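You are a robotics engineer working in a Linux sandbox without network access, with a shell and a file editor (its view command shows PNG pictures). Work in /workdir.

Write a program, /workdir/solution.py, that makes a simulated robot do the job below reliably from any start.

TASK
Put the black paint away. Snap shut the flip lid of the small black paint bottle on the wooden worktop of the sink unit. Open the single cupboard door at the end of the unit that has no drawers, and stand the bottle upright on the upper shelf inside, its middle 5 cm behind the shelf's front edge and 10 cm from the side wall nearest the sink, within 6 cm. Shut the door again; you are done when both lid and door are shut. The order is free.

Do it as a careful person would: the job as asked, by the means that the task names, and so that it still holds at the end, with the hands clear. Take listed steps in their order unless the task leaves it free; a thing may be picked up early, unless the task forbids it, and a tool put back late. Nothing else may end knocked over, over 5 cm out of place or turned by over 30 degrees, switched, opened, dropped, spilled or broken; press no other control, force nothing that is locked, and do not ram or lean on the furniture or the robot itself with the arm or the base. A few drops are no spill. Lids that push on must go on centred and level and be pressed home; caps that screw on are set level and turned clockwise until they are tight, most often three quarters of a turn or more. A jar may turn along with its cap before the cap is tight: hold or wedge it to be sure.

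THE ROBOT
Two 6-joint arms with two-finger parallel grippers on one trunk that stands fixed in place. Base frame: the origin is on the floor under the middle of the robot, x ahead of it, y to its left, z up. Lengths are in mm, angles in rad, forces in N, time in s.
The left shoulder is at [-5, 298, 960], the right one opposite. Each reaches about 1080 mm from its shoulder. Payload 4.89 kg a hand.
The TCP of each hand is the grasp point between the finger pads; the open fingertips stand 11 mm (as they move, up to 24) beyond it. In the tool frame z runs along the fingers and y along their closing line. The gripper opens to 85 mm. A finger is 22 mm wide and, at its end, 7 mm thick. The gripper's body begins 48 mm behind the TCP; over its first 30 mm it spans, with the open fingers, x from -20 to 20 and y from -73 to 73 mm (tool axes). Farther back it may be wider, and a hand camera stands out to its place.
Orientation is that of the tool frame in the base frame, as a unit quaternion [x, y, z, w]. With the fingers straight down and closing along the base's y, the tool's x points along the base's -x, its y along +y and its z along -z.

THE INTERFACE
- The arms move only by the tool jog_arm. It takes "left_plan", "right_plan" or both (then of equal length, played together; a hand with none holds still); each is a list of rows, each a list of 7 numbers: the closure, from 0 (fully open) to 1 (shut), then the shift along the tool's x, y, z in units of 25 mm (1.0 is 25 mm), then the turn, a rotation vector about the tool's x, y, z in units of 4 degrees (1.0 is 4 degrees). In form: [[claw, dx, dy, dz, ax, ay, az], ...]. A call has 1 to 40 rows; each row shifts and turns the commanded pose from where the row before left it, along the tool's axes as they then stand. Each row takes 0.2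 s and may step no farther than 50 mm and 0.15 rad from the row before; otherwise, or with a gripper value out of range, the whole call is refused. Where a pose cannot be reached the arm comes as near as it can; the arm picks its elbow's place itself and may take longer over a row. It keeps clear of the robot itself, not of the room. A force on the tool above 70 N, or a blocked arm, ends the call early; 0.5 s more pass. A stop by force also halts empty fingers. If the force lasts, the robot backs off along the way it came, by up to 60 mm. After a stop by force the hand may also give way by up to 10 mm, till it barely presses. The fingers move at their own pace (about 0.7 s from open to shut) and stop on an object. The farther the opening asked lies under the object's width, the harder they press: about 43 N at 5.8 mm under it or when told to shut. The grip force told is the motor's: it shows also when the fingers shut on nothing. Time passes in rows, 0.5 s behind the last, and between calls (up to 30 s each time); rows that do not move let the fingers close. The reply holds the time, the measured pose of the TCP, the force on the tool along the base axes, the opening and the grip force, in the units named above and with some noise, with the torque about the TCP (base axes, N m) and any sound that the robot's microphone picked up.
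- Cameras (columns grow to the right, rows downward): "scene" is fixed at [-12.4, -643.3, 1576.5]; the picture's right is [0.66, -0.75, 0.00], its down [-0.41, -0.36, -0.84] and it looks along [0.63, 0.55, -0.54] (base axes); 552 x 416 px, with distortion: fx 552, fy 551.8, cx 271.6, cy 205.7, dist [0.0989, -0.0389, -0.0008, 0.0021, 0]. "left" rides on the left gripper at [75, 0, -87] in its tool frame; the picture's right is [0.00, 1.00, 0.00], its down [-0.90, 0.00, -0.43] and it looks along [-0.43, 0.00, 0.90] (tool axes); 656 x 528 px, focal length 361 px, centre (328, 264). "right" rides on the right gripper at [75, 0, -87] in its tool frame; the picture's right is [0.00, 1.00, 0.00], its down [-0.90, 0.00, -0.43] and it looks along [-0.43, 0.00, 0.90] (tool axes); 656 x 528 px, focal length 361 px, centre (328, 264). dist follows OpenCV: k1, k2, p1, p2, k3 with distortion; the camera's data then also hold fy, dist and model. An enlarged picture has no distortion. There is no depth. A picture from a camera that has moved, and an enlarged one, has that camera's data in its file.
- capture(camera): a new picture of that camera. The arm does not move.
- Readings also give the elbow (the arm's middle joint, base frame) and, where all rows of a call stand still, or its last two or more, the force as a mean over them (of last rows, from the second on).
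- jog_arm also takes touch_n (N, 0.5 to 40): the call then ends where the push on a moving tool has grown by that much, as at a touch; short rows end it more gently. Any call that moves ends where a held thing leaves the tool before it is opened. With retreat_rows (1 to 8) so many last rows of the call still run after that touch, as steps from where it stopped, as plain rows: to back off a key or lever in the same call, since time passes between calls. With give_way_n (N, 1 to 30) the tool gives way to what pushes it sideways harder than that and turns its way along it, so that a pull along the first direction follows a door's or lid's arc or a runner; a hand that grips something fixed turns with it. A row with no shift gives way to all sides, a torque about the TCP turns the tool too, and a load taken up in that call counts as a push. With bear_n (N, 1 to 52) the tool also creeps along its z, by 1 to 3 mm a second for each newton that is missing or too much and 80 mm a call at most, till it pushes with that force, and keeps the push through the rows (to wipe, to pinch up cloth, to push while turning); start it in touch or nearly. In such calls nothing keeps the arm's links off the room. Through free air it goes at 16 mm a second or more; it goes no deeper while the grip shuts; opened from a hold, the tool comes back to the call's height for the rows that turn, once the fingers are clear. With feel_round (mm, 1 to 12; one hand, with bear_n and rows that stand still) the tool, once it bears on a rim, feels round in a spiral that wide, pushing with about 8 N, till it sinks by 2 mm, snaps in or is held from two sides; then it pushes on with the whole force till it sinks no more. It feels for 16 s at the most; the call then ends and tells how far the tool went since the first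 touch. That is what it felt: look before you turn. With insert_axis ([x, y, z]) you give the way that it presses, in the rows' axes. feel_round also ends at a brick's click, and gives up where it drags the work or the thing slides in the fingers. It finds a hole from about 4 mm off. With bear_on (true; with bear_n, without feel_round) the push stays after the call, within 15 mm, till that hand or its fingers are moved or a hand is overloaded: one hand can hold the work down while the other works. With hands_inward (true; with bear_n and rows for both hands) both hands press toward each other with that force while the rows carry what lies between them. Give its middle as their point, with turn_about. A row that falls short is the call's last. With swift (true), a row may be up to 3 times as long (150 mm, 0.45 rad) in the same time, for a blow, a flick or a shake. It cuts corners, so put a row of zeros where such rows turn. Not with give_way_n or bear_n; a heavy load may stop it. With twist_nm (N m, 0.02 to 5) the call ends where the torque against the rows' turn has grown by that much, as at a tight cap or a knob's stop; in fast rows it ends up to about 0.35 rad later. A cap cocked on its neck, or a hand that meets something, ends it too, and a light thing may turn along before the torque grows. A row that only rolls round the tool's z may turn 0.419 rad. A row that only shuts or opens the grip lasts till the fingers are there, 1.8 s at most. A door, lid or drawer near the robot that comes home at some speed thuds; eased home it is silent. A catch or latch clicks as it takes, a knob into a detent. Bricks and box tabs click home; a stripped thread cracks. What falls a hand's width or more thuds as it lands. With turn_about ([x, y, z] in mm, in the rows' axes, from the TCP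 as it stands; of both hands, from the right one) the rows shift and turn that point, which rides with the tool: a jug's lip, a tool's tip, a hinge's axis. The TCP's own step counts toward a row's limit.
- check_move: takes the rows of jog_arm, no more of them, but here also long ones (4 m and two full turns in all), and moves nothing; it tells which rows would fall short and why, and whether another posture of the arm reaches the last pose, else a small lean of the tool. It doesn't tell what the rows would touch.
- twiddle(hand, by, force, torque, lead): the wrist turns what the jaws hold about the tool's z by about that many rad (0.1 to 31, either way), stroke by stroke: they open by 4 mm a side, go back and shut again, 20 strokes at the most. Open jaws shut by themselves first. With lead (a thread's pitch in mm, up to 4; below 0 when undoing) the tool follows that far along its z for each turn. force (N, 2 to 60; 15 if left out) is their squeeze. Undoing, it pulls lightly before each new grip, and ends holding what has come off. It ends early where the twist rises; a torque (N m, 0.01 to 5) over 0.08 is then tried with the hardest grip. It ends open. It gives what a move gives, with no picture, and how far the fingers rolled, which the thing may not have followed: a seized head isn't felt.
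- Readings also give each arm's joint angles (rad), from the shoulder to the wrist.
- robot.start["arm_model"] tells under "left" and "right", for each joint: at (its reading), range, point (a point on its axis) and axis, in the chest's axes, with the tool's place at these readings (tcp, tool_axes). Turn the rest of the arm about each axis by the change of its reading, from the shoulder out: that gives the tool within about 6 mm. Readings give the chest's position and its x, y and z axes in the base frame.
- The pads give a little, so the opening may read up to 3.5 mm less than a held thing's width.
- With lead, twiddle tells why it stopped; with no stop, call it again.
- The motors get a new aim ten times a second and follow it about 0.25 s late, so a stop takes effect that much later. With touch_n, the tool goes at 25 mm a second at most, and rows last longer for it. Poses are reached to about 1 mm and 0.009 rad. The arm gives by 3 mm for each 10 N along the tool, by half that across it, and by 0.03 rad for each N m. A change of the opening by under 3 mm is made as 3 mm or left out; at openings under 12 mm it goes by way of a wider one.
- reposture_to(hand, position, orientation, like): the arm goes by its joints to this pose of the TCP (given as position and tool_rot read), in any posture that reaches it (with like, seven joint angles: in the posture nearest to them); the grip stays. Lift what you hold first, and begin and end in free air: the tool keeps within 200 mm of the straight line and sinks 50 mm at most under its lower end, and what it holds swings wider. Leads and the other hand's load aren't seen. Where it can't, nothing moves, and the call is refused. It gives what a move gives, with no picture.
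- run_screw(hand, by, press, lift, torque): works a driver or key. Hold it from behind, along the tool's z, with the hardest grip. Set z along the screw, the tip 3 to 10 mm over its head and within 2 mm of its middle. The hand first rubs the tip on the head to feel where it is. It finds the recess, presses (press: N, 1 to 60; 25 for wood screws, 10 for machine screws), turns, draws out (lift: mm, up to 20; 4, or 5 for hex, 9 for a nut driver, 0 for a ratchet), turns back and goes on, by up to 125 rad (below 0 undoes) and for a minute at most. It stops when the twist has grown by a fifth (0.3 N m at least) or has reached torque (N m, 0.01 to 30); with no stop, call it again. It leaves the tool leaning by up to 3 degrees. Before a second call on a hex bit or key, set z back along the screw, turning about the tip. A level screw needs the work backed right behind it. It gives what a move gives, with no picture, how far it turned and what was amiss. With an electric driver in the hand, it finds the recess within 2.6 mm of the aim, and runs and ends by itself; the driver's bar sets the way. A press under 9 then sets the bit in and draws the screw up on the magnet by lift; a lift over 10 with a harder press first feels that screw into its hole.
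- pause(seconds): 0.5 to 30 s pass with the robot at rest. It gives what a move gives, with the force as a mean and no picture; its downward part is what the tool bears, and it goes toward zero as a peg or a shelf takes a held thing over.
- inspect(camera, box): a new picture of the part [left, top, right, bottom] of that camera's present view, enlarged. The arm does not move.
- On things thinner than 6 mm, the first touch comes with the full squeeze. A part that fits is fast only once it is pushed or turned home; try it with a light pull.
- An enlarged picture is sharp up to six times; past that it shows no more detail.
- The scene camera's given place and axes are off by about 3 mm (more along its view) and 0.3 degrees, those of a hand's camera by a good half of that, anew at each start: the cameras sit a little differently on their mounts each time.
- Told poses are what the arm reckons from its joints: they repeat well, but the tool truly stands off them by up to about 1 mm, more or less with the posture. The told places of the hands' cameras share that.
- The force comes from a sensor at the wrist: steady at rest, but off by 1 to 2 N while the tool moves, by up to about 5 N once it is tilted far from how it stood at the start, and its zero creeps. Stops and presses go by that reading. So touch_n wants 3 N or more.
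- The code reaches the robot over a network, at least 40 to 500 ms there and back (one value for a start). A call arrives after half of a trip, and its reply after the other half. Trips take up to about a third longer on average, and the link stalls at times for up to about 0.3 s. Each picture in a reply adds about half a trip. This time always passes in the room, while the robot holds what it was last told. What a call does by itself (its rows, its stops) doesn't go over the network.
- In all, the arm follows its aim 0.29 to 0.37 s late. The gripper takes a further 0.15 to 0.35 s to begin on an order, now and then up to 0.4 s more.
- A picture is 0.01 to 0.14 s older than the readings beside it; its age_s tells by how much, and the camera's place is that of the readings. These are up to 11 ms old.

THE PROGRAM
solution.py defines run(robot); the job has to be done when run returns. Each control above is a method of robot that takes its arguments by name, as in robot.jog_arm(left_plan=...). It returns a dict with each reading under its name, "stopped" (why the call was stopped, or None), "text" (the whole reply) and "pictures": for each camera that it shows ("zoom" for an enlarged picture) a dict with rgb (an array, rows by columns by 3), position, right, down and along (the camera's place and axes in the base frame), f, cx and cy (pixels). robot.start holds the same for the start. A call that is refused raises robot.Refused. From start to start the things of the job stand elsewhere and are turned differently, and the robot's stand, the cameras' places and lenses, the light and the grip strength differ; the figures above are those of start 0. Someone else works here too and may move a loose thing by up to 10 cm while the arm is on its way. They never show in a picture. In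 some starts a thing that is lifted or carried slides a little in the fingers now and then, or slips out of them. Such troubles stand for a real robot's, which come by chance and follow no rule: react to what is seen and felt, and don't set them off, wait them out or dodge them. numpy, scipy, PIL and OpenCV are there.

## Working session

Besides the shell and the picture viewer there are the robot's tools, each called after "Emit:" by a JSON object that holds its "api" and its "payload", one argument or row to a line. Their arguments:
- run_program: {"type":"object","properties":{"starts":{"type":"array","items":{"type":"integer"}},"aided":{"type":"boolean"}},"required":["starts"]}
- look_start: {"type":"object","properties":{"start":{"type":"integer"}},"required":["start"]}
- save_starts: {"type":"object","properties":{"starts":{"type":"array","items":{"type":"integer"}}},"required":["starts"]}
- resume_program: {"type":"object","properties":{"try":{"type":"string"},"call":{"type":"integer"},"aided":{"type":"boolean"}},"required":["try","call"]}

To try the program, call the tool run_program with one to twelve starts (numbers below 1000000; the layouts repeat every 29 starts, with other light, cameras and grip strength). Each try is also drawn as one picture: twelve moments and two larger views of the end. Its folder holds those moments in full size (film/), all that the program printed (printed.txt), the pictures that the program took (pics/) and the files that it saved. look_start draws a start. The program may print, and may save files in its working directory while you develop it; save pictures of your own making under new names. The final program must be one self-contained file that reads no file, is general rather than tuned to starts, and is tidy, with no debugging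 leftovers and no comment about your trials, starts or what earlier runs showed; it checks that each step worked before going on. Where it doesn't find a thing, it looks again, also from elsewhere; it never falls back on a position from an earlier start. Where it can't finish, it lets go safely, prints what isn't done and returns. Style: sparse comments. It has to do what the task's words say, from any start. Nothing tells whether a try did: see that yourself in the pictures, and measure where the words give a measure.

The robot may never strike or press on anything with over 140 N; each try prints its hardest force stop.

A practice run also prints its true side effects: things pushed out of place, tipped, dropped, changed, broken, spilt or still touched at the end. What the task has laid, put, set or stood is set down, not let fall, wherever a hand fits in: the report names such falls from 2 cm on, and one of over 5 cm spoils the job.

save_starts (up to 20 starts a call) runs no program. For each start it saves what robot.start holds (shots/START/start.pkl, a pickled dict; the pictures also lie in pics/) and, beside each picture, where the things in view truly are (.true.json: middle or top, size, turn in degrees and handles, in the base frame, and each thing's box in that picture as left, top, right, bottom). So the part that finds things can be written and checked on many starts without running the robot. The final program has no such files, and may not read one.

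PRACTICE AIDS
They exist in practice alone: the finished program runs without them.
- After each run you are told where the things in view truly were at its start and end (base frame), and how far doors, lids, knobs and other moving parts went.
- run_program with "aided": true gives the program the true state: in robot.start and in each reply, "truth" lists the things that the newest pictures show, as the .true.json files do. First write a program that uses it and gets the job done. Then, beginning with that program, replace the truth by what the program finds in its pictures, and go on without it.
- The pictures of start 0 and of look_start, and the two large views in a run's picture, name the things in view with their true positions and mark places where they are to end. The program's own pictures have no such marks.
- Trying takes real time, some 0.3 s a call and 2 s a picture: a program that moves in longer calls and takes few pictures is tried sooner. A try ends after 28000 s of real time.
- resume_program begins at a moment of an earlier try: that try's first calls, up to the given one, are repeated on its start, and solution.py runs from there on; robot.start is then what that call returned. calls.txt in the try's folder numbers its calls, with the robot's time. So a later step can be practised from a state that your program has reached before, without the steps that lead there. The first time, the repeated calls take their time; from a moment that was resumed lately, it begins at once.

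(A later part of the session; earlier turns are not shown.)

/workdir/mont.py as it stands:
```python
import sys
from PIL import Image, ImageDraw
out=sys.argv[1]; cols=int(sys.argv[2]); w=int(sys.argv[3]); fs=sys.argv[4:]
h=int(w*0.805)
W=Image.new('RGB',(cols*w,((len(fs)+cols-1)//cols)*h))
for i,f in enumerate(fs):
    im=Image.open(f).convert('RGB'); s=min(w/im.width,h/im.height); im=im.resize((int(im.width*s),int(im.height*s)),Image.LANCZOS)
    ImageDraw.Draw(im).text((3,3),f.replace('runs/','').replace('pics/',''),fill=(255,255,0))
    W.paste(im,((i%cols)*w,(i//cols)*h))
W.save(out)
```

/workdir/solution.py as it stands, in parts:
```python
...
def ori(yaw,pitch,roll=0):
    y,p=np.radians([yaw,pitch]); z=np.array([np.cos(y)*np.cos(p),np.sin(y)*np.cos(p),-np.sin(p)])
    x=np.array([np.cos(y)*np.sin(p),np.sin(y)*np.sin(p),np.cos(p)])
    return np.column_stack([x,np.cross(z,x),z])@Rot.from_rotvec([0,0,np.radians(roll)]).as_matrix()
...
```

```bash
cd /workdir; mkdir -p src; cat > src/a_head.py <<'E'
"""Snap the black paint's lid shut, stand the bottle in the end cupboard and shut the door."""
import cv2
import numpy as np
from scipy.spatial.transform import Rotation

X, Y, Z = np.eye(3)

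# The unit, in its own frame: origin on the floor under the door's hinge, x inward, y to the left.
TOP, TOP_UNDER, OVERHANG, TOP_END = 910., 870., 42., 15.
BAR = np.array([-38., -464., 728.])
BAR_WIDTH, DOOR_THICK, DOOR_TOP, DOOR_WIDTH = 12., 18., 867., 499.
SHELF_Z, SHELF_FRONT, SIDE_WALL = 520., 42., -478.

# The bottle, with heights over its foot.
BODY_R, CAP_R, HINGE_R = 17., 13., 14.
SHOULDER, CAP_FOOT, HINGE_Z, LID_THICK = 74., 82., 94., 5.

TIP = 24.
RIGHT_POSTURE = [0.1, 0., 0., 1.8, 0., -1.6, 0.]


class Failed(Exception):
    pass


def wrap(deg):
    return (deg + 180.) % 360. - 180.


def level(deg):
    return np.array([np.cos(np.radians(deg)), np.sin(np.radians(deg)), 0.])


def bearing(v):
    return float(np.degrees(np.arctan2(v[1], v[0])))


def spin(deg, axis=Z):
    return Rotation.from_rotvec(np.radians(deg) * np.asarray(axis)).as_matrix()


def attitude(heading, pitch, roll=0.):
    """Fingers along heading, pitch degrees under level; at roll 0 the camera is on top."""
    flat = np.column_stack([Z, -Y, X])
    return spin(heading) @ spin(pitch, Y) @ flat @ spin(roll)


E
cat > src/b_hand.py <<'E'
class Kinematics:
    JOINTS = [0, 1, 3, 4, 5, 6]

    def __init__(self, model, chest):
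        self.at, self.range, self.points, self.axes = (
            np.array(model[key], float)[self.JOINTS] for key in ("at", "range", "point", "axis"))
        self.points += chest
        self.axes /= np.linalg.norm(self.axes, axis=1)[:, None]
        self.tcp = np.array(model["tcp"]) + chest
        self.tool = np.array(model["tool_axes"]).T

    def forward(self, q):
        rot, shift, points, axes = np.eye(3), np.zeros(3), [], []
        for point, axis, turn in zip(self.points, self.axes, q - self.at):
            points.append(rot @ point + shift)
            axes.append(rot @ axis)
            step = cv2.Rodrigues(axis * turn)[0]
            shift = rot @ (point - step @ point) + shift
            rot = rot @ step
        return rot @ self.tcp + shift, rot @ self.tool, np.array(points), np.array(axes)

    def solve(self, p, rot, q):
        """Joint angles near q for the pose, or None if it needs a straight elbow or wrist."""
        q = np.array(q, float)
        for _ in range(50):
            tcp, tool, points, axes = self.forward(q)
            error = np.r_[(p - tcp) / 300., cv2.Rodrigues(rot @ tool.T)[0].ravel()]
            if np.linalg.norm(error) < 1e-3:
                return q if q[2] > 0.25 and abs(np.sin(q[4])) > 0.4 else None
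            jac = np.vstack([np.cross(axes, tcp - points).T / 300., axes.T])
            step = jac.T @ np.linalg.solve(jac @ jac.T + 1e-3 * np.eye(6), error)
            q = np.clip(q + step * min(1., 0.3 / np.abs(step).max()), *self.range.T)
        return None


class Hand:
    def __init__(self, robot, side):
        self.robot, self.side = robot, side
        self.model = Kinematics(robot.start["arm_model"][side], np.array(robot.start["chest position"]))
        self.base = self.model.points[0]
        self.closure = 0.
        self.read(robot.start)

    def read(self, reply):
        self.p = np.array(reply[self.side + "_position"], float)
        self.rot = Rotation.from_quat(reply[self.side + "_tool_rot"]).as_matrix()
        self.force = np.array(reply[self.side + "_contact_force"], float)
        self.width = reply[self.side + "_gripper_width"]
        self.q = np.array(reply[self.side + "_joint angles"])[Kinematics.JOINTS]
        self.stopped = reply["stopped"]
        self.clicked = "click" in reply["text"].lower()
        self.aim = self.p, self.rot

    def send(self, rows, **options):
        self.read(self.robot.jog_arm(**{self.side + "_plan": rows}, **options))

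    def follow(self, poses, step=45., turn=0.13, loaded=False, **options):
        """Run through the poses; False if stopped. Under load the aim and the TCP differ."""
        p, rot = self.aim
        rows = []
        for goal, goal_rot in poses:
            twist = Rotation.from_matrix(rot.T @ goal_rot).as_rotvec()
            count = int(max(np.linalg.norm(goal - p) / step, np.linalg.norm(twist) / turn)) + 1
            for _ in range(count):
                shift = rot.T @ (goal - p) / count / 25.
                rows.append([float(v) for v in (self.closure, *shift, *np.degrees(twist / count) / 4.)])
                rot = rot @ Rotation.from_rotvec(twist / count).as_matrix()
            p = goal
        for first in range(0, len(rows), 40):
            self.send(rows[first:first + 40], **options)
            if self.stopped:
                return False
        if loaded:
            self.aim = p, rot
        return True

    def go(self, *poses, **options):
        """Move through free air and make sure of arriving."""
        if not self.follow(poses, **options):
            raise Failed(f"the {self.side} hand was stopped: {self.stopped}")
        goal, goal_rot = poses[-1]
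        for allowed in (1.5, 8.):
            twist = Rotation.from_matrix(self.rot.T @ goal_rot).magnitude()
            miss = max(np.linalg.norm(goal - self.p), 80. * twist)
            if miss < allowed:
                return
            if allowed < 8. and miss < 40.:
                self.follow(poses[-1:], step=15.)
        raise Failed(f"the {self.side} hand does not get to {np.round(goal)}")

    def opening(self, width):
        self.closure = float(np.clip(1. - width / 85., 0., 1.))

    def grip(self, width):
        aim = self.aim
        self.opening(width)
        self.send([[self.closure] + [0.] * 6])
        if not self.stopped:
            self.aim = aim
        return self.width

    def reposture(self, p, rot, like):
        self.read(self.robot.reposture_to(
            hand=self.side, position=[float(v) for v in p], like=like,
            orientation=Rotation.from_matrix(rot).as_quat().tolist()))

    def reaches(self, p, rot):
        return self.model.solve(p, rot, self.q) is not None

    def look(self):
        return View(self.robot.capture(camera=self.side)["pictures"][self.side])


class Unit:
    def __init__(self, origin, yaw):
        self.origin, self.yaw, self.rot = origin, yaw, spin(yaw)

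    def at(self, x, y, z):
        return self.origin + self.rot @ np.array([x, y, z], float)

    def local(self, p):
        return (p - self.origin) @ self.rot

    def swung(self, deg, p, rot):
        """A pose on the shut door, given in the unit's frame, with the door open by deg."""
        turn = self.rot @ spin(-deg)
        return self.origin + turn @ p, turn @ rot


E
cat > src/aided_main.py <<'E'
class View:
    def __init__(self,p): pass
def run(robot):
    L,R=Hand(robot,'left'),Hand(robot,'right')
    T=robot.T
    P=np.array(T['wash-up unit cupboard door']['pivot'])*[1,1,0]; U=Unit(P,0.)
    park_l=(np.array([480.,350.,1230.]),attitude(0,70,180))
    L.go(park_l); L.look()
    R.reposture(np.array([430.,-230.,1200.]),attitude(0,30),RIGHT_POSTURE)
    R.go((np.array([480.,-200.,1130.]),attitude(0,30))); R.look()
    def bottle():
        b=np.array(T['black paint bottle']['centre']); b[2]=TOP
        return b,bearing(np.cross(T['black paint flip lid']['axis'],Z))
    foot,hinge=bottle()
    az=bearing(foot-R.base); lo,hi=az-48,az+28
    def off(h,p,d,z=52): 
        rot=attitude(h,p); return foot+z*Z-d*rot[:,2],rot
    R.go(off(lo+10,35,90,75)); R.look(); foot,hinge=bottle()
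    R.go(off(hi,35,90,75)); R.look(); foot,hinge=bottle()
    want=bearing(L.base-foot)-5
    d=wrap(want-hinge); print('turn',d,'lo,hi',lo,hi,'want',want)
    h=hi if d<0 else hi-min(d,hi-lo)
    R.go(off(h,15,70)); R.look(); foot,hinge=bottle()
    R.go(off(h,15,0),step=25)
    while abs(d)>12:
        s=np.clip(d,lo-hi,hi-lo)
        h0=hi if s<0 else hi-s
        R.go(off(h0,15,0))
        R.grip(30)
        R.follow([off(h0+s,15,0)],turn=.1)
        R.look()
        R.grip(65); d-=s
    R.go(off(hi,15,0)); R.grip(29); R.look(); foot,hinge=bottle()
    foot=R.p*[1,1,0]+TOP*Z
    f=-level(hinge); piv=foot+HINGE_Z*Z-HINGE_R*f
    for pitch in (70,65,60,55,50,45,40):
        rot=attitude(bearing(f),pitch,-90)
        if L.reaches(piv+30*f+20*Z-TIP*rot[:,2],rot): break
    print('pitch',pitch)
    def at(a,r=19,gap=0):
        a=np.radians(a); u=f*np.cos(a)+Z*np.sin(a); n=-f*np.sin(a)+Z*np.cos(a)
        return piv+r*u+(LID_THICK+gap+7*abs(n@rot[:,1]))*n-TIP*rot[:,2],rot
    L.opening(0)
    pre=at(115,gap=25)[0]
    L.go((pre-100*f+80*Z,rot),(pre+15*Z,rot))
    L.follow([at(115,gap=6)]+[at(a,r=19+(100-a)*.06,gap=2) for a in range(110,19,-10)]+[at(12,r=26,gap=3)],step=6)
    R.look()
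    p0=L.p.copy()
    for n in (20,20,):
        L.follow([(L.p-30*Z,rot)],step=2,touch_n=n)
        print('PRESS',L.p-p0,L.force,T['black paint flip lid']['now'],(L.p+TIP*rot[:,2])[2]-7*abs(rot[2,1]))
        if L.clicked: break
    R.look()
    L.follow([(L.p+40*Z,rot)]); L.go((pre-100*f+80*Z,rot)); R.look()
    R.grip(85); R.go(off(hi,15,80),step=25); R.look()
    park_r=(U.at(-230,-750,1080),attitude(0,25))
    R.go(park_r)
    # door
    hr=attitude(0,50,180)
    L.opening(50)
    L.go((U.at(-220,-330,1050),U.rot@hr),U.swung(0,BAR+[-110,0,60],hr)); L.look()
    L.go(U.swung(0,BAR-30*hr[:,2],hr))
    L.follow([U.swung(0,BAR,hr)],touch_n=10)
    L.grip(0)
    L.follow([U.swung(a,BAR,hr) for a in list(np.arange(.5,4,.5))+list(range(4,37,2))],give_way_n=10)
    L.grip(50)
    tr=attitude(90,90,180); tp=np.array([9.,-300,DOOR_TOP-8])
    L.go(U.swung(36,BAR-70*hr[:,2],hr),step=25)
    L.opening(85)
    L.go(U.swung(36,BAR+[-70,60,250],attitude(0,75,180)),U.swung(36,tp+90*Z,tr)); L.look()
    L.go(U.swung(36,tp+30*Z,tr))
    L.follow([U.swung(36,tp,tr)],touch_n=10)
    L.grip(14)
    wide=min(80,np.degrees(np.arcsin(min(1,(P[0]-235)/DOOR_WIDTH))))
    L.follow([U.swung(a,tp,tr) for a in np.linspace(36,wide,16)[1:]],give_way_n=10)
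    print('door',T['wash-up unit cupboard door']['now'])
    R.go((U.at(-150,-450,900),attitude(5,20)),(U.at(-110,-400,720),attitude(5,20))); R.look()
    R.go((U.at(-110,-400,570),attitude(5,0))); R.look()
    print({k:(v['centre'] if 'centre' in v else v,v.get('size')) for k,v in T.items()})
    foot,hinge=bottle()
    R.go((U.at(-150,-450,900),attitude(5,10)),(foot+[-140,0,80],attitude(10,10)),off(10,3,75,48)); R.look()
    foot,hinge=bottle()
    R.go(off(10,3,0,48),step=25)
    R.grip(0); R.look()
    rot=attitude(10,3); R.follow([(R.p+25*Z,rot)],step=12); R.look()
    goal=U.at(SHELF_FRONT+50,SIDE_WALL+100,SHELF_Z+48)
    rot2=attitude(12,3)
    R.go((U.at(-125,U.local(R.p)[1],R.p[2]),rot),(goal+25*Z-215*level(12),rot2),step=35); R.look()
    R.go((goal+25*Z,rot2),step=25); R.look()
    R.follow([(goal-25*Z,rot2)],step=3,touch_n=4)
    R.grip(58)
    R.go((R.p-110*level(12),rot2),step=20); R.look()
    R.go((U.at(-150,-450,620),rot2),(U.at(-200,-600,950),attitude(0,20)),park_r)
    L.follow([U.swung(a,tp,tr) for a in np.linspace(wide,36,16)[1:]],give_way_n=10)
    L.grip(85); L.go(U.swung(36,tp+90*Z,tr))
    L.opening(60)
    L.go(U.swung(36,BAR+[-70,60,250],attitude(0,75,180)),U.swung(36,BAR-70*hr[:,2],hr)); L.look()
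    L.follow([U.swung(36,BAR,hr)],touch_n=10)
    L.grip(0)
    L.follow([U.swung(a,BAR,hr) for a in list(range(34,4,-2))+list(np.arange(4,-.1,-.5))],give_way_n=10)
    L.grip(50)
    L.go(U.swung(0,BAR+[-110,0,60],hr),step=25); L.look()
    L.go((U.at(-220,-330,1050),U.rot@hr),park_l)
E
cat > src/dev.py <<'E'


import pickle, time, inspect as _insp
class _Spy:
    def __init__(s,robot):
        s._r=robot; s.start=robot.start; s.Refused=robot.Refused; s.T={}; s._n=0; s._k=0; s._upd(robot.start); s._log=[]; s._t=time.process_time()
    def _upd(s,r):
        t=r.get('truth')
        if t:
            for x in (t['things'] if isinstance(t,dict) else t): s.T[x['name']]=x
    def __getattr__(s,name):
        def f(**k):
            cpu=time.process_time()-s._t
            r=getattr(s._r,name)(**k); s._n+=1; s._upd(r); s._t=time.process_time()
            fn=[x.function for x in _insp.stack(0)[1:] if x.function not in('send','follow','go','run','<module>','look','<listcomp>','_run_code','_run_module_as_main')][:2]
            cpu=f' cpu{cpu:.1f}' if cpu>1 else ''
            if name in('capture','inspect'):
                p=list(r['pictures'].values())[0]
                s._log.append(dict(call=s._n,cam=k['camera'],fn=fn,pic={a:b for a,b in p.items() if a!='rgb'},truth=dict(s.T),taken=r.get('taken'),last=getattr(s,'_last',None)))
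                pickle.dump(s._log,open('log.pkl','wb'))
                print(f'#{s._n} pic{len(s._log)} {k["camera"]}',*fn,cpu)
            elif 'left_position' in r:
                s._last={a:b for a,b in r.items() if a.startswith(('left','right'))}
                h=k.get('hand') or ('left' if 'left_plan' in k else 'right')
                ex=[l for l in r['text'].split('\n') if not l.startswith(('left_','right_','chest','clock')) and 'joints allow' not in l]
                print(f'#{s._n}',*fn,h[0],r['clock'],r[h+'_position'],'F',r[h+'_contact_force'],'w',r[h+'_gripper_width'],r[h+'_gripper_force'],*ex,cpu)
            return r
        return f
_run=run
def run(robot):
    np.set_printoptions(precision=1,suppress=True,linewidth=200)
    try: _run(_Spy(robot))
    finally: print('\n'*1+' '*3000)
E
cat src/a_head.py src/b_hand.py src/aided_main.py src/dev.py | sed "s/finally: print.*/finally: pass/" > solution.py; python3 -c "
import solution,kin,numpy as np; print(np.abs(solution.attitude(20,30,-90)-kin.ori(20,30,-90)).max())"
```

```text
1.1102230246251565e-16
```

Emit:
{"api": "run_program", "payload": {
  "starts": [0],
  "aided": true
}}

```text
start 0: the program ran to its end; ended at 184 s after 84 calls; force stops 0; side effects: none; picture: runs/005_start0/film.png
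truly, at the start (base frame, mm): black paint flip lid middle [698.0, -223.0, 1016.0], turned to 110.0 degrees (shut 0.0, open 165.0); wash-up unit cupboard door middle [727.0, 158.0, 510.0], turned to 0.0 degrees (shut 0.0, open 94.0); black paint bottle middle [720.0, -223.0, 956.0], turned 90.0 degrees; black paint bottle's cap middle [720.0, -223.0, 999.0], turned 90.0 degrees
truly, at the end (base frame, mm): wash-up unit cupboard door middle [727.0, 158.0, 510.0], turned to 0.0 degrees (shut 0.0, open 94.0)
truly, parts that move: black paint flip lid turns from 0 (shut) to 165 (open) degrees: 110 at the start, -0 to 110 on the way, -0 at the end; wash-up unit cupboard door turns from 0 (shut) to 94 (open) degrees: 0 at the start, 0 to 75.5 on the way, 0 at the end; left wash-up unit sink cupboard door turns from 0 (shut) to 94 (open) degrees: 0 at the start, 0 to 0 on the way, 0 at the end
rd door': ([478.0, 337.0, 510.0], None), 'black paint bottle': ([720.0, -223.0, 956.0], [34.0, 34.0, 92.0]), "black paint bottle's cap": ([720.0, -223.0, 999.0], [26.0, 26.0, 13.0]), 'used two-inch brush': ([897.0, -143.0, 915.0], [186.0, 53.0, 10.0]), 'rag': ([889.0, 201.0, 913.0], None), 'left wash-up unit sink cupboard door': ([727.0, -273.0, 438.0], None), 'lid': ([939.0, 181.0, 341.0], [66.0, 66.0, 51.0]), 'paint spray can': ([982.0, 252.0, 609.0], [66.0, 66.0, 179.0]), 'wash-up unit cupboard top shelf': ({'name': 'wash-up unit cupboard top shelf', 'top': [1015.0, 159.0, 520.0], 'size': [458.0, 524.0], 'yaw': -90.0}, [458.0, 524.0])}
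#54 r 116.4 [646.2, -235.1, 962.0] F [-0.2, -1.1, -2.5] w 85.1 0.0 
#55 pic16 right 
#56 r 118.7 [720.4, -223.4, 958.7] F [-0.9, -1.6, -2.3] w 85.1 0.1 
#57 grip r 121.4 [719.9, -223.3, 958.5] F [-0.4, -2.1, -2.7] w 31.9 40.1 
#58 pic17 right 
#59 r 123.7 [719.2, -223.1, 983.5] F [-0.5, -1.9, -3.7] w 31.5 39.1 
#60 pic18 right 
#61 r 128.9 [599.7, -14.3, 593.3] F [-0.5, -1.4, -3.2] w 31.2 42.7 
#62 pic19 right 
#63 r 132.5 [809.4, 29.0, 592.0] F [-0.4, -1.0, -2.9] w 31.2 42.9 
#64 r 133.8 [810.1, 29.8, 593.4] F [-0.6, -1.2, -3.0] w 31.2 43.3 
#65 pic20 right 
#66 r 136.7 [810.8, 30.0, 583.2] F [-0.7, -1.7, -2.7] w 31.2 43.1 stopped in row 6 (right hand): the force on the tool changed by as much as was asked; the commanded pose now lies on the row's line, as far along as the tool got 
#67 grip r 138.6 [810.8, 29.9, 583.2] F [-0.9, -1.7, -2.1] w 58.3 0.1 
#68 r 140.9 [703.0, 7.6, 584.5] F [-0.3, -1.8, -2.8] w 58.3 0.0 
#69 pic21 right 
#70 r 146.2 [487.8, -341.3, 1080.2] F [-0.7, -1.3, -2.2] w 58.3 0.1 
#71 l 150.3 [549.1, 159.7, 858.7] F [-0.4, 1.5, 1.4] w 18.1 26.2 
#72 grip l 152.5 [549.8, 159.3, 858.5] F [-0.5, 0.4, 0.2] w 85.1 0.0 
#73 l 154.3 [549.6, 159.9, 949.3] F [-0.2, 0.0, 0.8] w 85.1 0.0 
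#74 l 159.2 [378.4, 79.3, 781.5] F [-0.6, 2.2, 0.6] w 60.0 0.1 
#75 l 160.5 [378.6, 81.4, 781.1] F [-0.2, 2.8, 0.2] w 60.0 0.1 
#76 pic22 left 
#77 l 165.1 [414.5, 55.3, 728.6] F [-0.1, 2.8, 0.2] w 60.0 0.0 
#78 grip l 167.2 [413.9, 54.5, 728.2] F [-2.3, 0.3, 0.7] w 11.6 43.2 
#79 l 173.1 [677.4, -56.0, 728.0] F [-4.6, 4.2, 0.0] w 11.6 43.6 heard: click 
#80 grip l 175.4 [677.5, -56.0, 728.1] F [0.3, 2.9, 0.1] w 50.4 0.0 
#81 l 177.5 [571.8, -56.7, 788.6] F [0.5, 3.7, 0.2] w 50.4 0.1 
#82 l 178.8 [570.0, -56.2, 787.7] F [1.1, 3.0, 0.4] w 50.4 0.1 
#83 pic23 left 
#84 l 183.6 [480.0, 348.9, 1231.0] F [0.2, 0.9, 0.1] w 50.4 0.1
```

```bash
cd /workdir; grep -v '^{' runs/005_start0/printed.txt | cut -c1-230 | head -58; d=runs/005_start0/pics; f=($(ls $d/*.png | tail -n +4)); python3 mont.py pics/a.png 4 492 ${f[0]} ${f[2]} ${f[3]} ${f[8]} ${f[13]} ${f[14]} ${f[15]} ${f[16]} ${f[17]} ${f[18]} ${f[19]} ${f[20]}
```

```text
#1 l 2.5 [480.1, 350.0, 1229.9] F [0.5, 0.8, 0.0] w 85.1 0.1 
#2 pic1 left 
#3 reposture r 8.3 [430.0, -230.3, 1200.2] F [-0.4, -0.9, -1.1] w 85.1 0.1 
#4 r 9.9 [480.2, -200.0, 1129.6] F [-1.2, -0.8, -1.3] w 85.1 0.0 
#5 pic2 right 
#6 r 12.9 [650.7, -196.0, 1035.9] F [-1.0, -0.9, -1.1] w 85.1 0.0 
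#7 pic3 right 
#8 r 16.4 [667.8, -274.4, 1037.3] F [-1.5, -0.4, -1.2] w 85.1 0.0 
#9 pic4 right 
turn -49.26130793346951 lo,hi -31.386025580904533 44.61397441909547 want 130.7386920665305
#10 r 19.1 [671.9, -270.5, 979.9] F [-1.1, -0.8, -1.3] w 85.1 0.1 
#11 pic5 right 
#12 r 21.4 [719.9, -222.9, 962.1] F [-1.0, -1.4, -1.7] w 85.1 0.1 
#13 r 22.7 [719.7, -223.1, 962.2] F [-1.4, -1.2, -2.0] w 85.1 0.0 
#14 grip r 24.9 [719.7, -223.2, 962.3] F [-1.5, -1.1, -2.3] w 32.9 17.6 
#15 r 27.9 [719.8, -223.2, 962.5] F [-0.7, -1.4, -1.9] w 32.9 17.9 
#16 pic6 right 
#17 grip r 30.4 [719.9, -223.1, 962.5] F [-1.0, -1.6, -2.2] w 65.2 0.0 
#18 r 32.9 [720.3, -222.8, 961.7] F [-0.9, -0.9, -1.9] w 65.2 0.0 
#19 grip r 34.6 [720.4, -222.8, 961.4] F [-0.9, -0.7, -1.5] w 31.9 18.1 
#20 pic7 right 
pitch 70
#21 l 40.9 [677.2, -176.0, 1044.4] F [0.0, 1.3, -0.2] w 0.0 34.9 
#22 l 42.2 [677.8, -174.9, 1043.4] F [0.0, 1.5, 0.6] w 0.0 34.7 
#23 l 46.2 [721.3, -224.0, 1040.5] F [0.7, 1.5, 0.1] w 0.0 34.7 
#24 pic8 right 
#25 l 50.5 [721.8, -224.3, 1031.9] F [0.4, 0.8, 3.1] w 0.0 34.7 heard: click stopped in row 14 (left hand): the force on the tool changed by as much as was asked; the commanded pose now lies on the row's line, as far along as the 
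PRESS [ 0.5 -0.3 -8.6] [0.4 0.8 3.1] -0.0 1006.9532360978586
#26 pic9 right 
#27 l 52.7 [721.8, -223.9, 1070.2] F [-0.2, 1.4, -0.1] w 0.0 35.1 
#28 l 55.5 [613.2, -100.3, 1107.9] F [0.6, 1.8, 0.4] w 0.0 34.3 
#29 pic10 right 
#30 grip r 58.2 [720.5, -222.9, 961.4] F [-0.7, -0.8, -1.7] w 85.1 0.1 
#31 r 60.1 [665.5, -277.5, 981.9] F [-0.5, -0.5, -1.8] w 85.1 0.1 
#32 pic11 right 
#33 r 63.4 [487.4, -341.8, 1080.5] F [-0.8, -1.1, -1.7] w 85.1 0.0 
#34 l 70.6 [570.1, -55.3, 787.5] F [0.1, 3.0, -0.2] w 49.6 0.0 
#35 pic12 left 
#36 l 73.0 [660.3, -55.5, 752.1] F [0.3, 2.8, -0.7] w 49.6 0.1 
#37 l 75.4 [680.2, -56.2, 727.9] F [0.4, 3.0, -0.3] w 49.6 0.0 
#38 grip l 77.5 [680.2, -56.2, 728.1] F [0.2, 2.4, -0.1] w 11.6 42.9 
#39 l 83.4 [414.3, 54.2, 728.8] F [0.3, 2.4, 2.7] w 11.6 42.9 
#40 grip l 85.3 [414.3, 54.5, 727.6] F [0.3, 3.0, -0.1] w 50.0 0.1 
#41 l 87.2 [377.9, 82.0, 780.7] F [0.2, 3.3, -0.7] w 50.0 0.0 
#42 l 91.8 [550.8, 158.8, 948.0] F [-0.5, 0.3, 0.0] w 85.1 0.1 
#43 l 93.1 [548.4, 160.0, 949.1] F [-0.2, 0.4, 0.5] w 85.1 0.0 
#44 pic13 left 
#45 l 95.3 [549.2, 160.2, 889.5] F [-0.5, 0.2, 0.6] w 85.1 0.0 
#46 l 97.6 [549.1, 160.3, 858.6] F [0.5, 0.1, 0.6] w 85.1 0.1 
#47 grip l 99.9 [549.0, 160.3, 858.7] F [0.9, 0.2, 1.0] w 18.1 26.5 
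#48 l 104.0 [429.4, 324.3, 858.9] F [0.5, 0.3, 0.6] w 18.1 26.2 
door 75.5
#49 r 107.7 [607.7, 6.8, 718.8] F [-0.3, -1.0, -2.0] w 85.1 0.0 
#50 r 109.0 [608.7, 8.8, 719.8] F [-0.5, -1.2, -2.3] w 85.1 0.1 
#51 pic14 right 
#52 r 111.6 [607.8, 7.5, 570.2] F [-0.2, -2.0, -3.0] w 85.1 0.1 
#53 pic15 right 
#54 r 116.4 [646.2, -235.1, 962.0] F [-0.2, -1.1, -2.5] w 85.1 0.0 
```

View /workdir/pics/a.png

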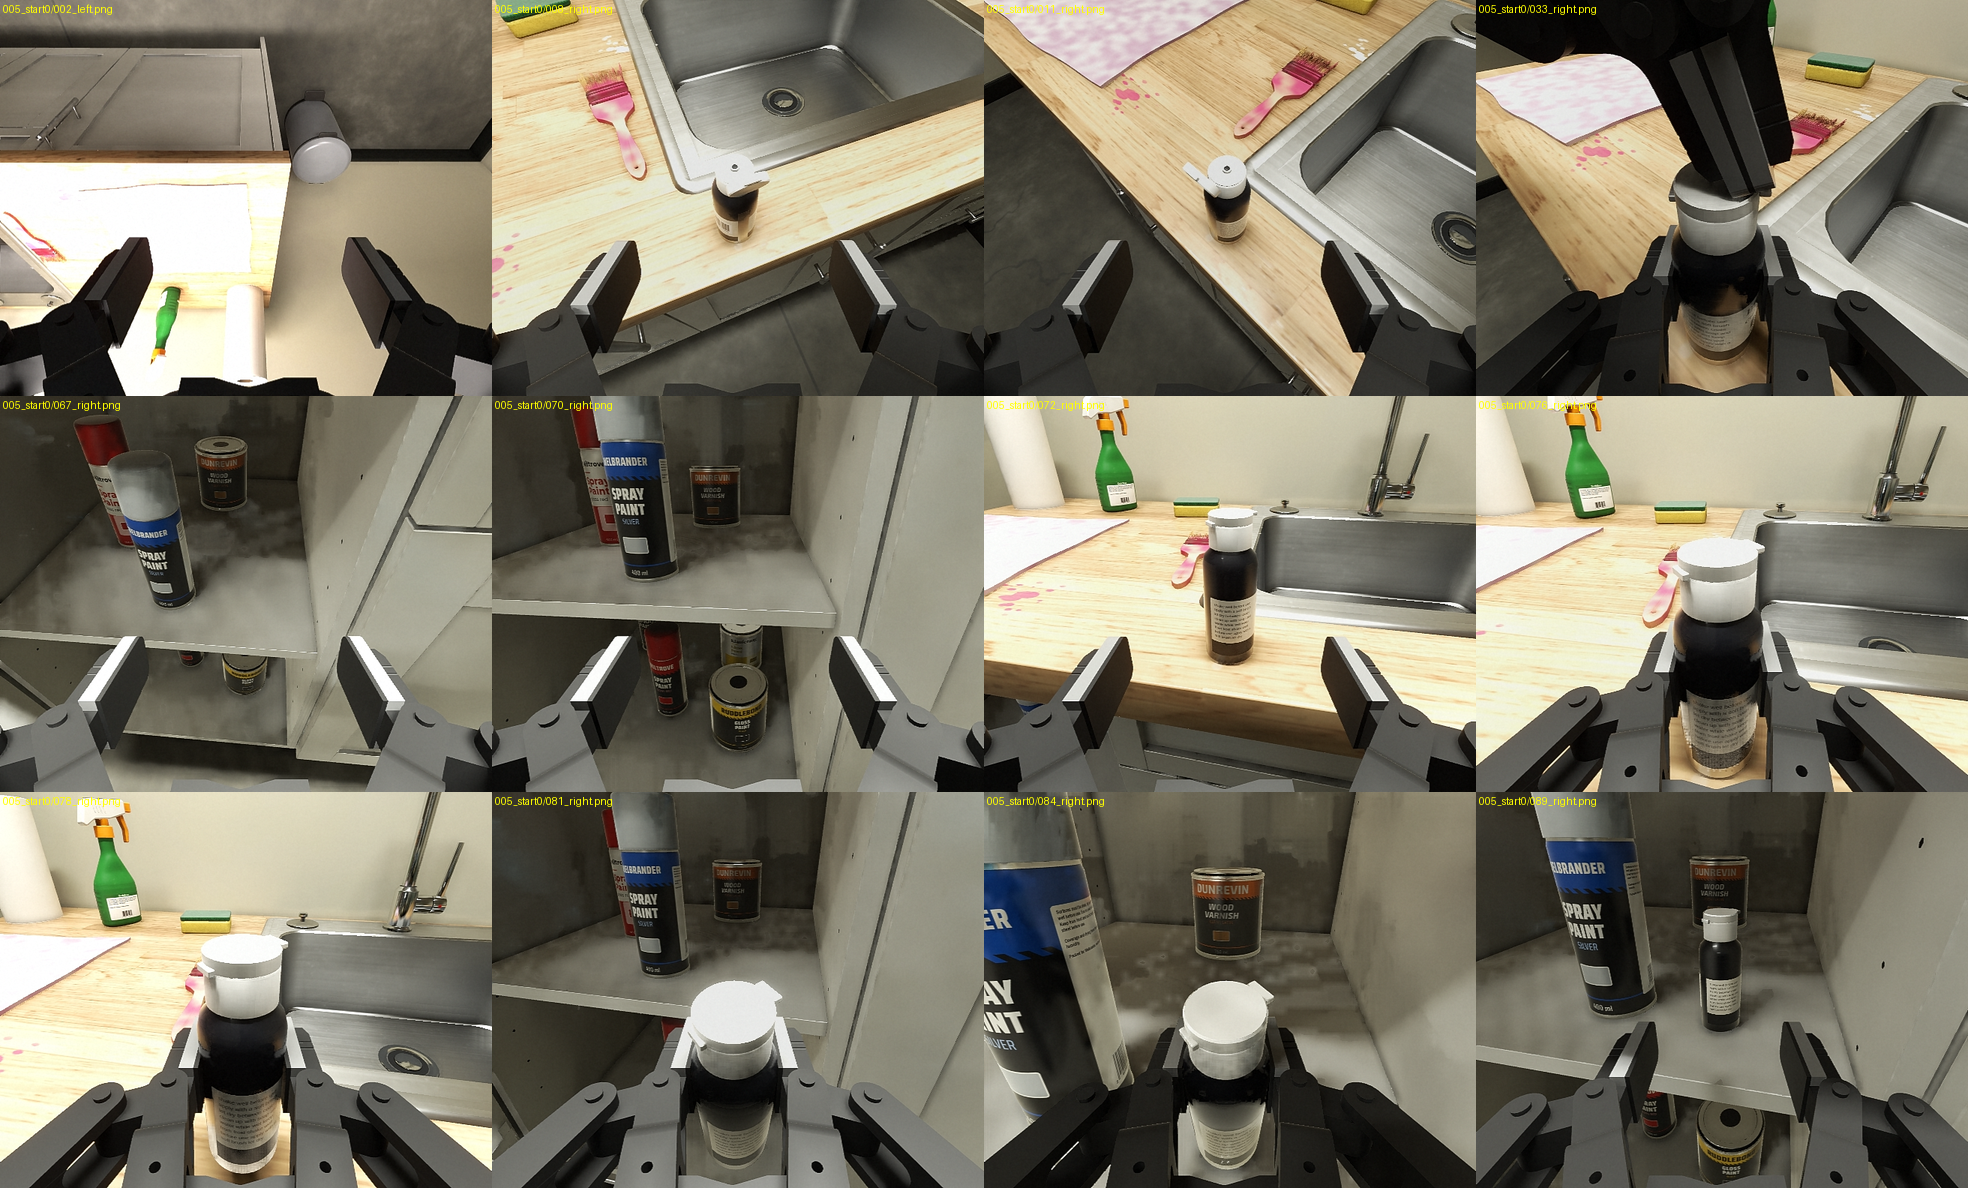

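```bash
cd /workdir; python3 - <<'E'
s=open('src/dev.py').read()
s=s.replace("print(f'#","_log(f'#").replace("class _Spy:","def _log(*a):\n    with open('log.txt','a') as f: _print(*a,file=f)\n_print=print\ndef print(*a):\n    _log('   ',*a)\n    if a and isinstance(a[0],str) and a[0].startswith(('Not done','Done','!')): _print(*a)\nclass _Spy:")
s=s.replace("    try: _run(_Spy(robot))\n    finally: print('\\n'*1+' '*3000)\n","    _run(_Spy(robot))\n")
s=s.replace("*fn,cpu)\n            elif","*fn,cpu,*([s.T['black paint bottle'][x] for x in('centre','yaw','tilt')] if 'black paint bottle' in s.T else []))\n            elif")
s=s.replace("ex=[l for l","ex=[l[:75] for l")
open('src/dev.py','w').write(s)
E
tail -5 src/dev.py; cat src/a_head.py src/b_hand.py src/aided_main.py src/dev.py > solution.py
```

```text
        return f
_run=run
def run(robot):
    np.set_printoptions(precision=1,suppress=True,linewidth=200)
    _run(_Spy(robot))
```

Emit:
{"api": "run_program", "payload": {
  "starts": [11,3,16,4,7,8,10,15],
  "aided": true
}}

```text
start 11: the program ran to its end; ended at 144 s after 85 calls; force stops 0; side effects: none; picture: runs/006_start11/film.png
truly, at the start (base frame, mm): black paint flip lid middle [866.0, -175.0, 1016.0], turned to 110.0 degrees (shut 0.0, open 165.0); wash-up unit cupboard door middle [877.0, 108.0, 510.0], turned to 0.0 degrees (shut 0.0, open 94.0); black paint bottle middle [886.0, -182.0, 956.0], turned 71.0 degrees
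truly, at the end (base frame, mm): wash-up unit cupboard door middle [877.0, 108.0, 510.0], turned to -0.0 degrees (shut 0.0, open 94.0)
truly, parts that move: black paint flip lid turns from 0 (shut) to 165 (open) degrees: 110 at the start, 7.9 to 110 on the way, 10 at the end; wash-up unit cupboard door turns from 0 (shut) to 94 (open) degrees: 0 at the start, 0 to 80.1 on the way, -0 at the end; left wash-up unit sink cupboard door turns from 0 (shut) to 94 (open) degrees: 0 at the start, 0 to 0 on the way, 0 at the end

start 3: the program ran to its end; ended at 167 s after 88 calls; force stops 0; side effects: none; picture: runs/006_start3/film.png
truly, at the start (base frame, mm): black paint flip lid middle [748.0, -165.0, 1016.0], turned to 110.0 degrees (shut 0.0, open 165.0); wash-up unit cupboard door middle [777.0, 208.0, 510.0], turned to 0.0 degrees (shut 0.0, open 94.0); black paint bottle middle [770.0, -165.0, 956.0], turned 90.0 degrees; black paint bottle's cap middle [770.0, -165.0, 999.0], turned 90.0 degrees
truly, at the end (base frame, mm): wash-up unit cupboard door middle [777.0, 208.0, 510.0], turned to 0.0 degrees (shut 0.0, open 94.0)
truly, parts that move: black paint flip lid turns from 0 (shut) to 165 (open) degrees: 110 at the start, -0 to 110 on the way, -0 at the end; wash-up unit cupboard door turns from 0 (shut) to 94 (open) degrees: 0 at the start, 0 to 80.1 on the way, 0 at the end; left wash-up unit sink cupboard door turns from 0 (shut) to 94 (open) degrees: 0 at the start, 0 to 0 on the way, 0 at the end

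start 16: the program ran to its end; ended at 162 s after 84 calls; force stops 0; side effects: none; picture: runs/006_start16/film.png
truly, at the start (base frame, mm): black paint flip lid middle [717.0, -245.0, 1016.0], turned to 110.0 degrees (shut 0.0, open 165.0); wash-up unit cupboard door middle [727.0, 58.0, 510.0], turned to 0.0 degrees (shut 0.0, open 94.0); black paint bottle middle [702.0, -260.0, 956.0], turned -45.0 degrees; black paint bottle's cap middle [702.0, -260.0, 999.0], turned -45.0 degrees
truly, at the end (base frame, mm): wash-up unit cupboard door middle [727.0, 58.0, 510.0], turned to 0.0 degrees (shut 0.0, open 94.0)
truly, parts that move: black paint flip lid turns from 0 (shut) to 165 (open) degrees: 110 at the start, -0 to 110 on the way, -0 at the end; wash-up unit cupboard door turns from 0 (shut) to 94 (open) degrees: 0 at the start, 0 to 75.4 on the way, 0 at the end; left wash-up unit sink cupboard door turns from 0 (shut) to 94 (open) degrees: 0 at the start, 0 to 0 on the way, 0 at the end

start 4: the program ran to its end; ended at 174 s after 98 calls; force stops 0; side effects: none; picture: runs/006_start4/film.png
truly, at the start (base frame, mm): black paint flip lid middle [767.0, -105.0, 1016.0], turned to 110.0 degrees (shut 0.0, open 165.0); wash-up unit cupboard door middle [777.0, 158.0, 510.0], turned to 0.0 degrees (shut 0.0, open 94.0); black paint bottle middle [753.0, -89.0, 956.0], turned -138.0 degrees; black paint bottle's cap middle [753.0, -89.0, 999.0], turned -138.0 degrees
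truly, at the end (base frame, mm): wash-up unit cupboard door middle [777.0, 158.0, 510.0], turned to -0.0 degrees (shut 0.0, open 94.0)
truly, parts that move: black paint flip lid turns from 0 (shut) to 165 (open) degrees: 110 at the start, -0 to 110 on the way, -0 at the end; wash-up unit cupboard door turns from 0 (shut) to 94 (open) degrees: 0 at the start, 0 to 80.1 on the way, -0 at the end; left wash-up unit sink cupboard door turns from 0 (shut) to 94 (open) degrees: 0 at the start, 0 to 0 on the way, 0 at the end

start 7: the program ran to its end; ended at 174 s after 92 calls; force stops 0; side effects: none; picture: runs/006_start7/film.png
truly, at the start (base frame, mm): black paint flip lid middle [773.0, -150.0, 1016.0], turned to 110.0 degrees (shut 0.0, open 165.0); wash-up unit cupboard door middle [777.0, 158.0, 510.0], turned to 0.0 degrees (shut 0.0, open 94.0); black paint bottle middle [754.0, -161.0, 956.0], turned -61.0 degrees; black paint bottle's cap middle [754.0, -161.0, 999.0], turned -61.0 degrees
truly, at the end (base frame, mm): wash-up unit cupboard door middle [777.0, 158.0, 510.0], turned to 0.0 degrees (shut 0.0, open 94.0)
truly, parts that move: black paint flip lid turns from 0 (shut) to 165 (open) degrees: 110 at the start, -0 to 110 on the way, -0 at the end; wash-up unit cupboard door turns from 0 (shut) to 94 (open) degrees: 0 at the start, 0 to 80.2 on the way, 0 at the end; left wash-up unit sink cupboard door turns from 0 (shut) to 94 (open) degrees: 0 at the start, 0 to 0 on the way, 0 at the end

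start 8: the program ran to its end; ended at 180 s after 95 calls; force stops 0; side effects: none; picture: runs/006_start8/film.png
truly, at the start (base frame, mm): black paint flip lid middle [753.0, -172.0, 1016.0], turned to 110.0 degrees (shut 0.0, open 165.0); wash-up unit cupboard door middle [727.0, 58.0, 510.0], turned to 0.0 degrees (shut 0.0, open 94.0); black paint bottle middle [741.0, -154.0, 956.0], turned -145.0 degrees; black paint bottle's cap middle [741.0, -154.0, 999.0], turned -145.0 degrees
truly, at the end (base frame, mm): wash-up unit cupboard door middle [727.0, 58.0, 510.0], turned to 0.0 degrees (shut 0.0, open 94.0)
truly, parts that move: black paint flip lid turns from 0 (shut) to 165 (open) degrees: 110 at the start, -0 to 110 on the way, -0 at the end; wash-up unit cupboard door turns from 0 (shut) to 94 (open) degrees: 0 at the start, 0 to 75.4 on the way, 0 at the end; left wash-up unit sink cupboard door turns from 0 (shut) to 94 (open) degrees: 0 at the start, 0 to 0 on the way, 0 at the end

start 10: the program ran to its end; ended at 160 s after 88 calls; force stops 0; side effects: none; picture: runs/006_start10/film.png
truly, at the start (base frame, mm): black paint flip lid middle [757.0, -231.0, 1016.0], turned to 110.0 degrees (shut 0.0, open 165.0); wash-up unit cupboard door middle [777.0, 108.0, 510.0], turned to 0.0 degrees (shut 0.0, open 94.0); black paint bottle middle [760.0, -210.0, 956.0], turned 172.0 degrees; black paint bottle's cap middle [760.0, -210.0, 999.0], turned 172.0 degrees
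truly, at the end (base frame, mm): wash-up unit cupboard door middle [777.0, 108.0, 510.0], turned to -0.0 degrees (shut 0.0, open 94.0)
truly, parts that move: black paint flip lid turns from 0 (shut) to 165 (open) degrees: 110 at the start, -0 to 110 on the way, -0 at the end; wash-up unit cupboard door turns from 0 (shut) to 94 (open) degrees: 0 at the start, 0 to 79.9 on the way, -0 at the end; left wash-up unit sink cupboard door turns from 0 (shut) to 94 (open) degrees: 0 at the start, 0 to 0 on the way, 0 at the end

start 15: the program ran to its end; ended at 177 s after 98 calls; force stops 0; side effects: none; picture: runs/006_start15/film.png
truly, at the start (base frame, mm): black paint flip lid middle [818.0, -74.0, 1016.0], turned to 110.0 degrees (shut 0.0, open 165.0); wash-up unit cupboard door middle [777.0, 158.0, 510.0], turned to 0.0 degrees (shut 0.0, open 94.0); black paint bottle middle [799.0, -64.0, 956.0], turned -117.0 degrees; black paint bottle's cap middle [799.0, -64.0, 999.0], turned -117.0 degrees
truly, at the end (base frame, mm): wash-up unit cupboard door middle [777.0, 158.0, 510.0], turned to 0.0 degrees (shut 0.0, open 94.0)
truly, parts that move: black paint flip lid turns from 0 (shut) to 165 (open) degrees: 110 at the start, -0 to 110 on the way, -0 at the end; wash-up unit cupboard door turns from 0 (shut) to 94 (open) degrees: 0 at the start, 0 to 80 on the way, 0 at the end; left wash-up unit sink cupboard door turns from 0 (shut) to 94 (open) degrees: 0 at the start, 0 to 0 on the way, 0 at the end
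```

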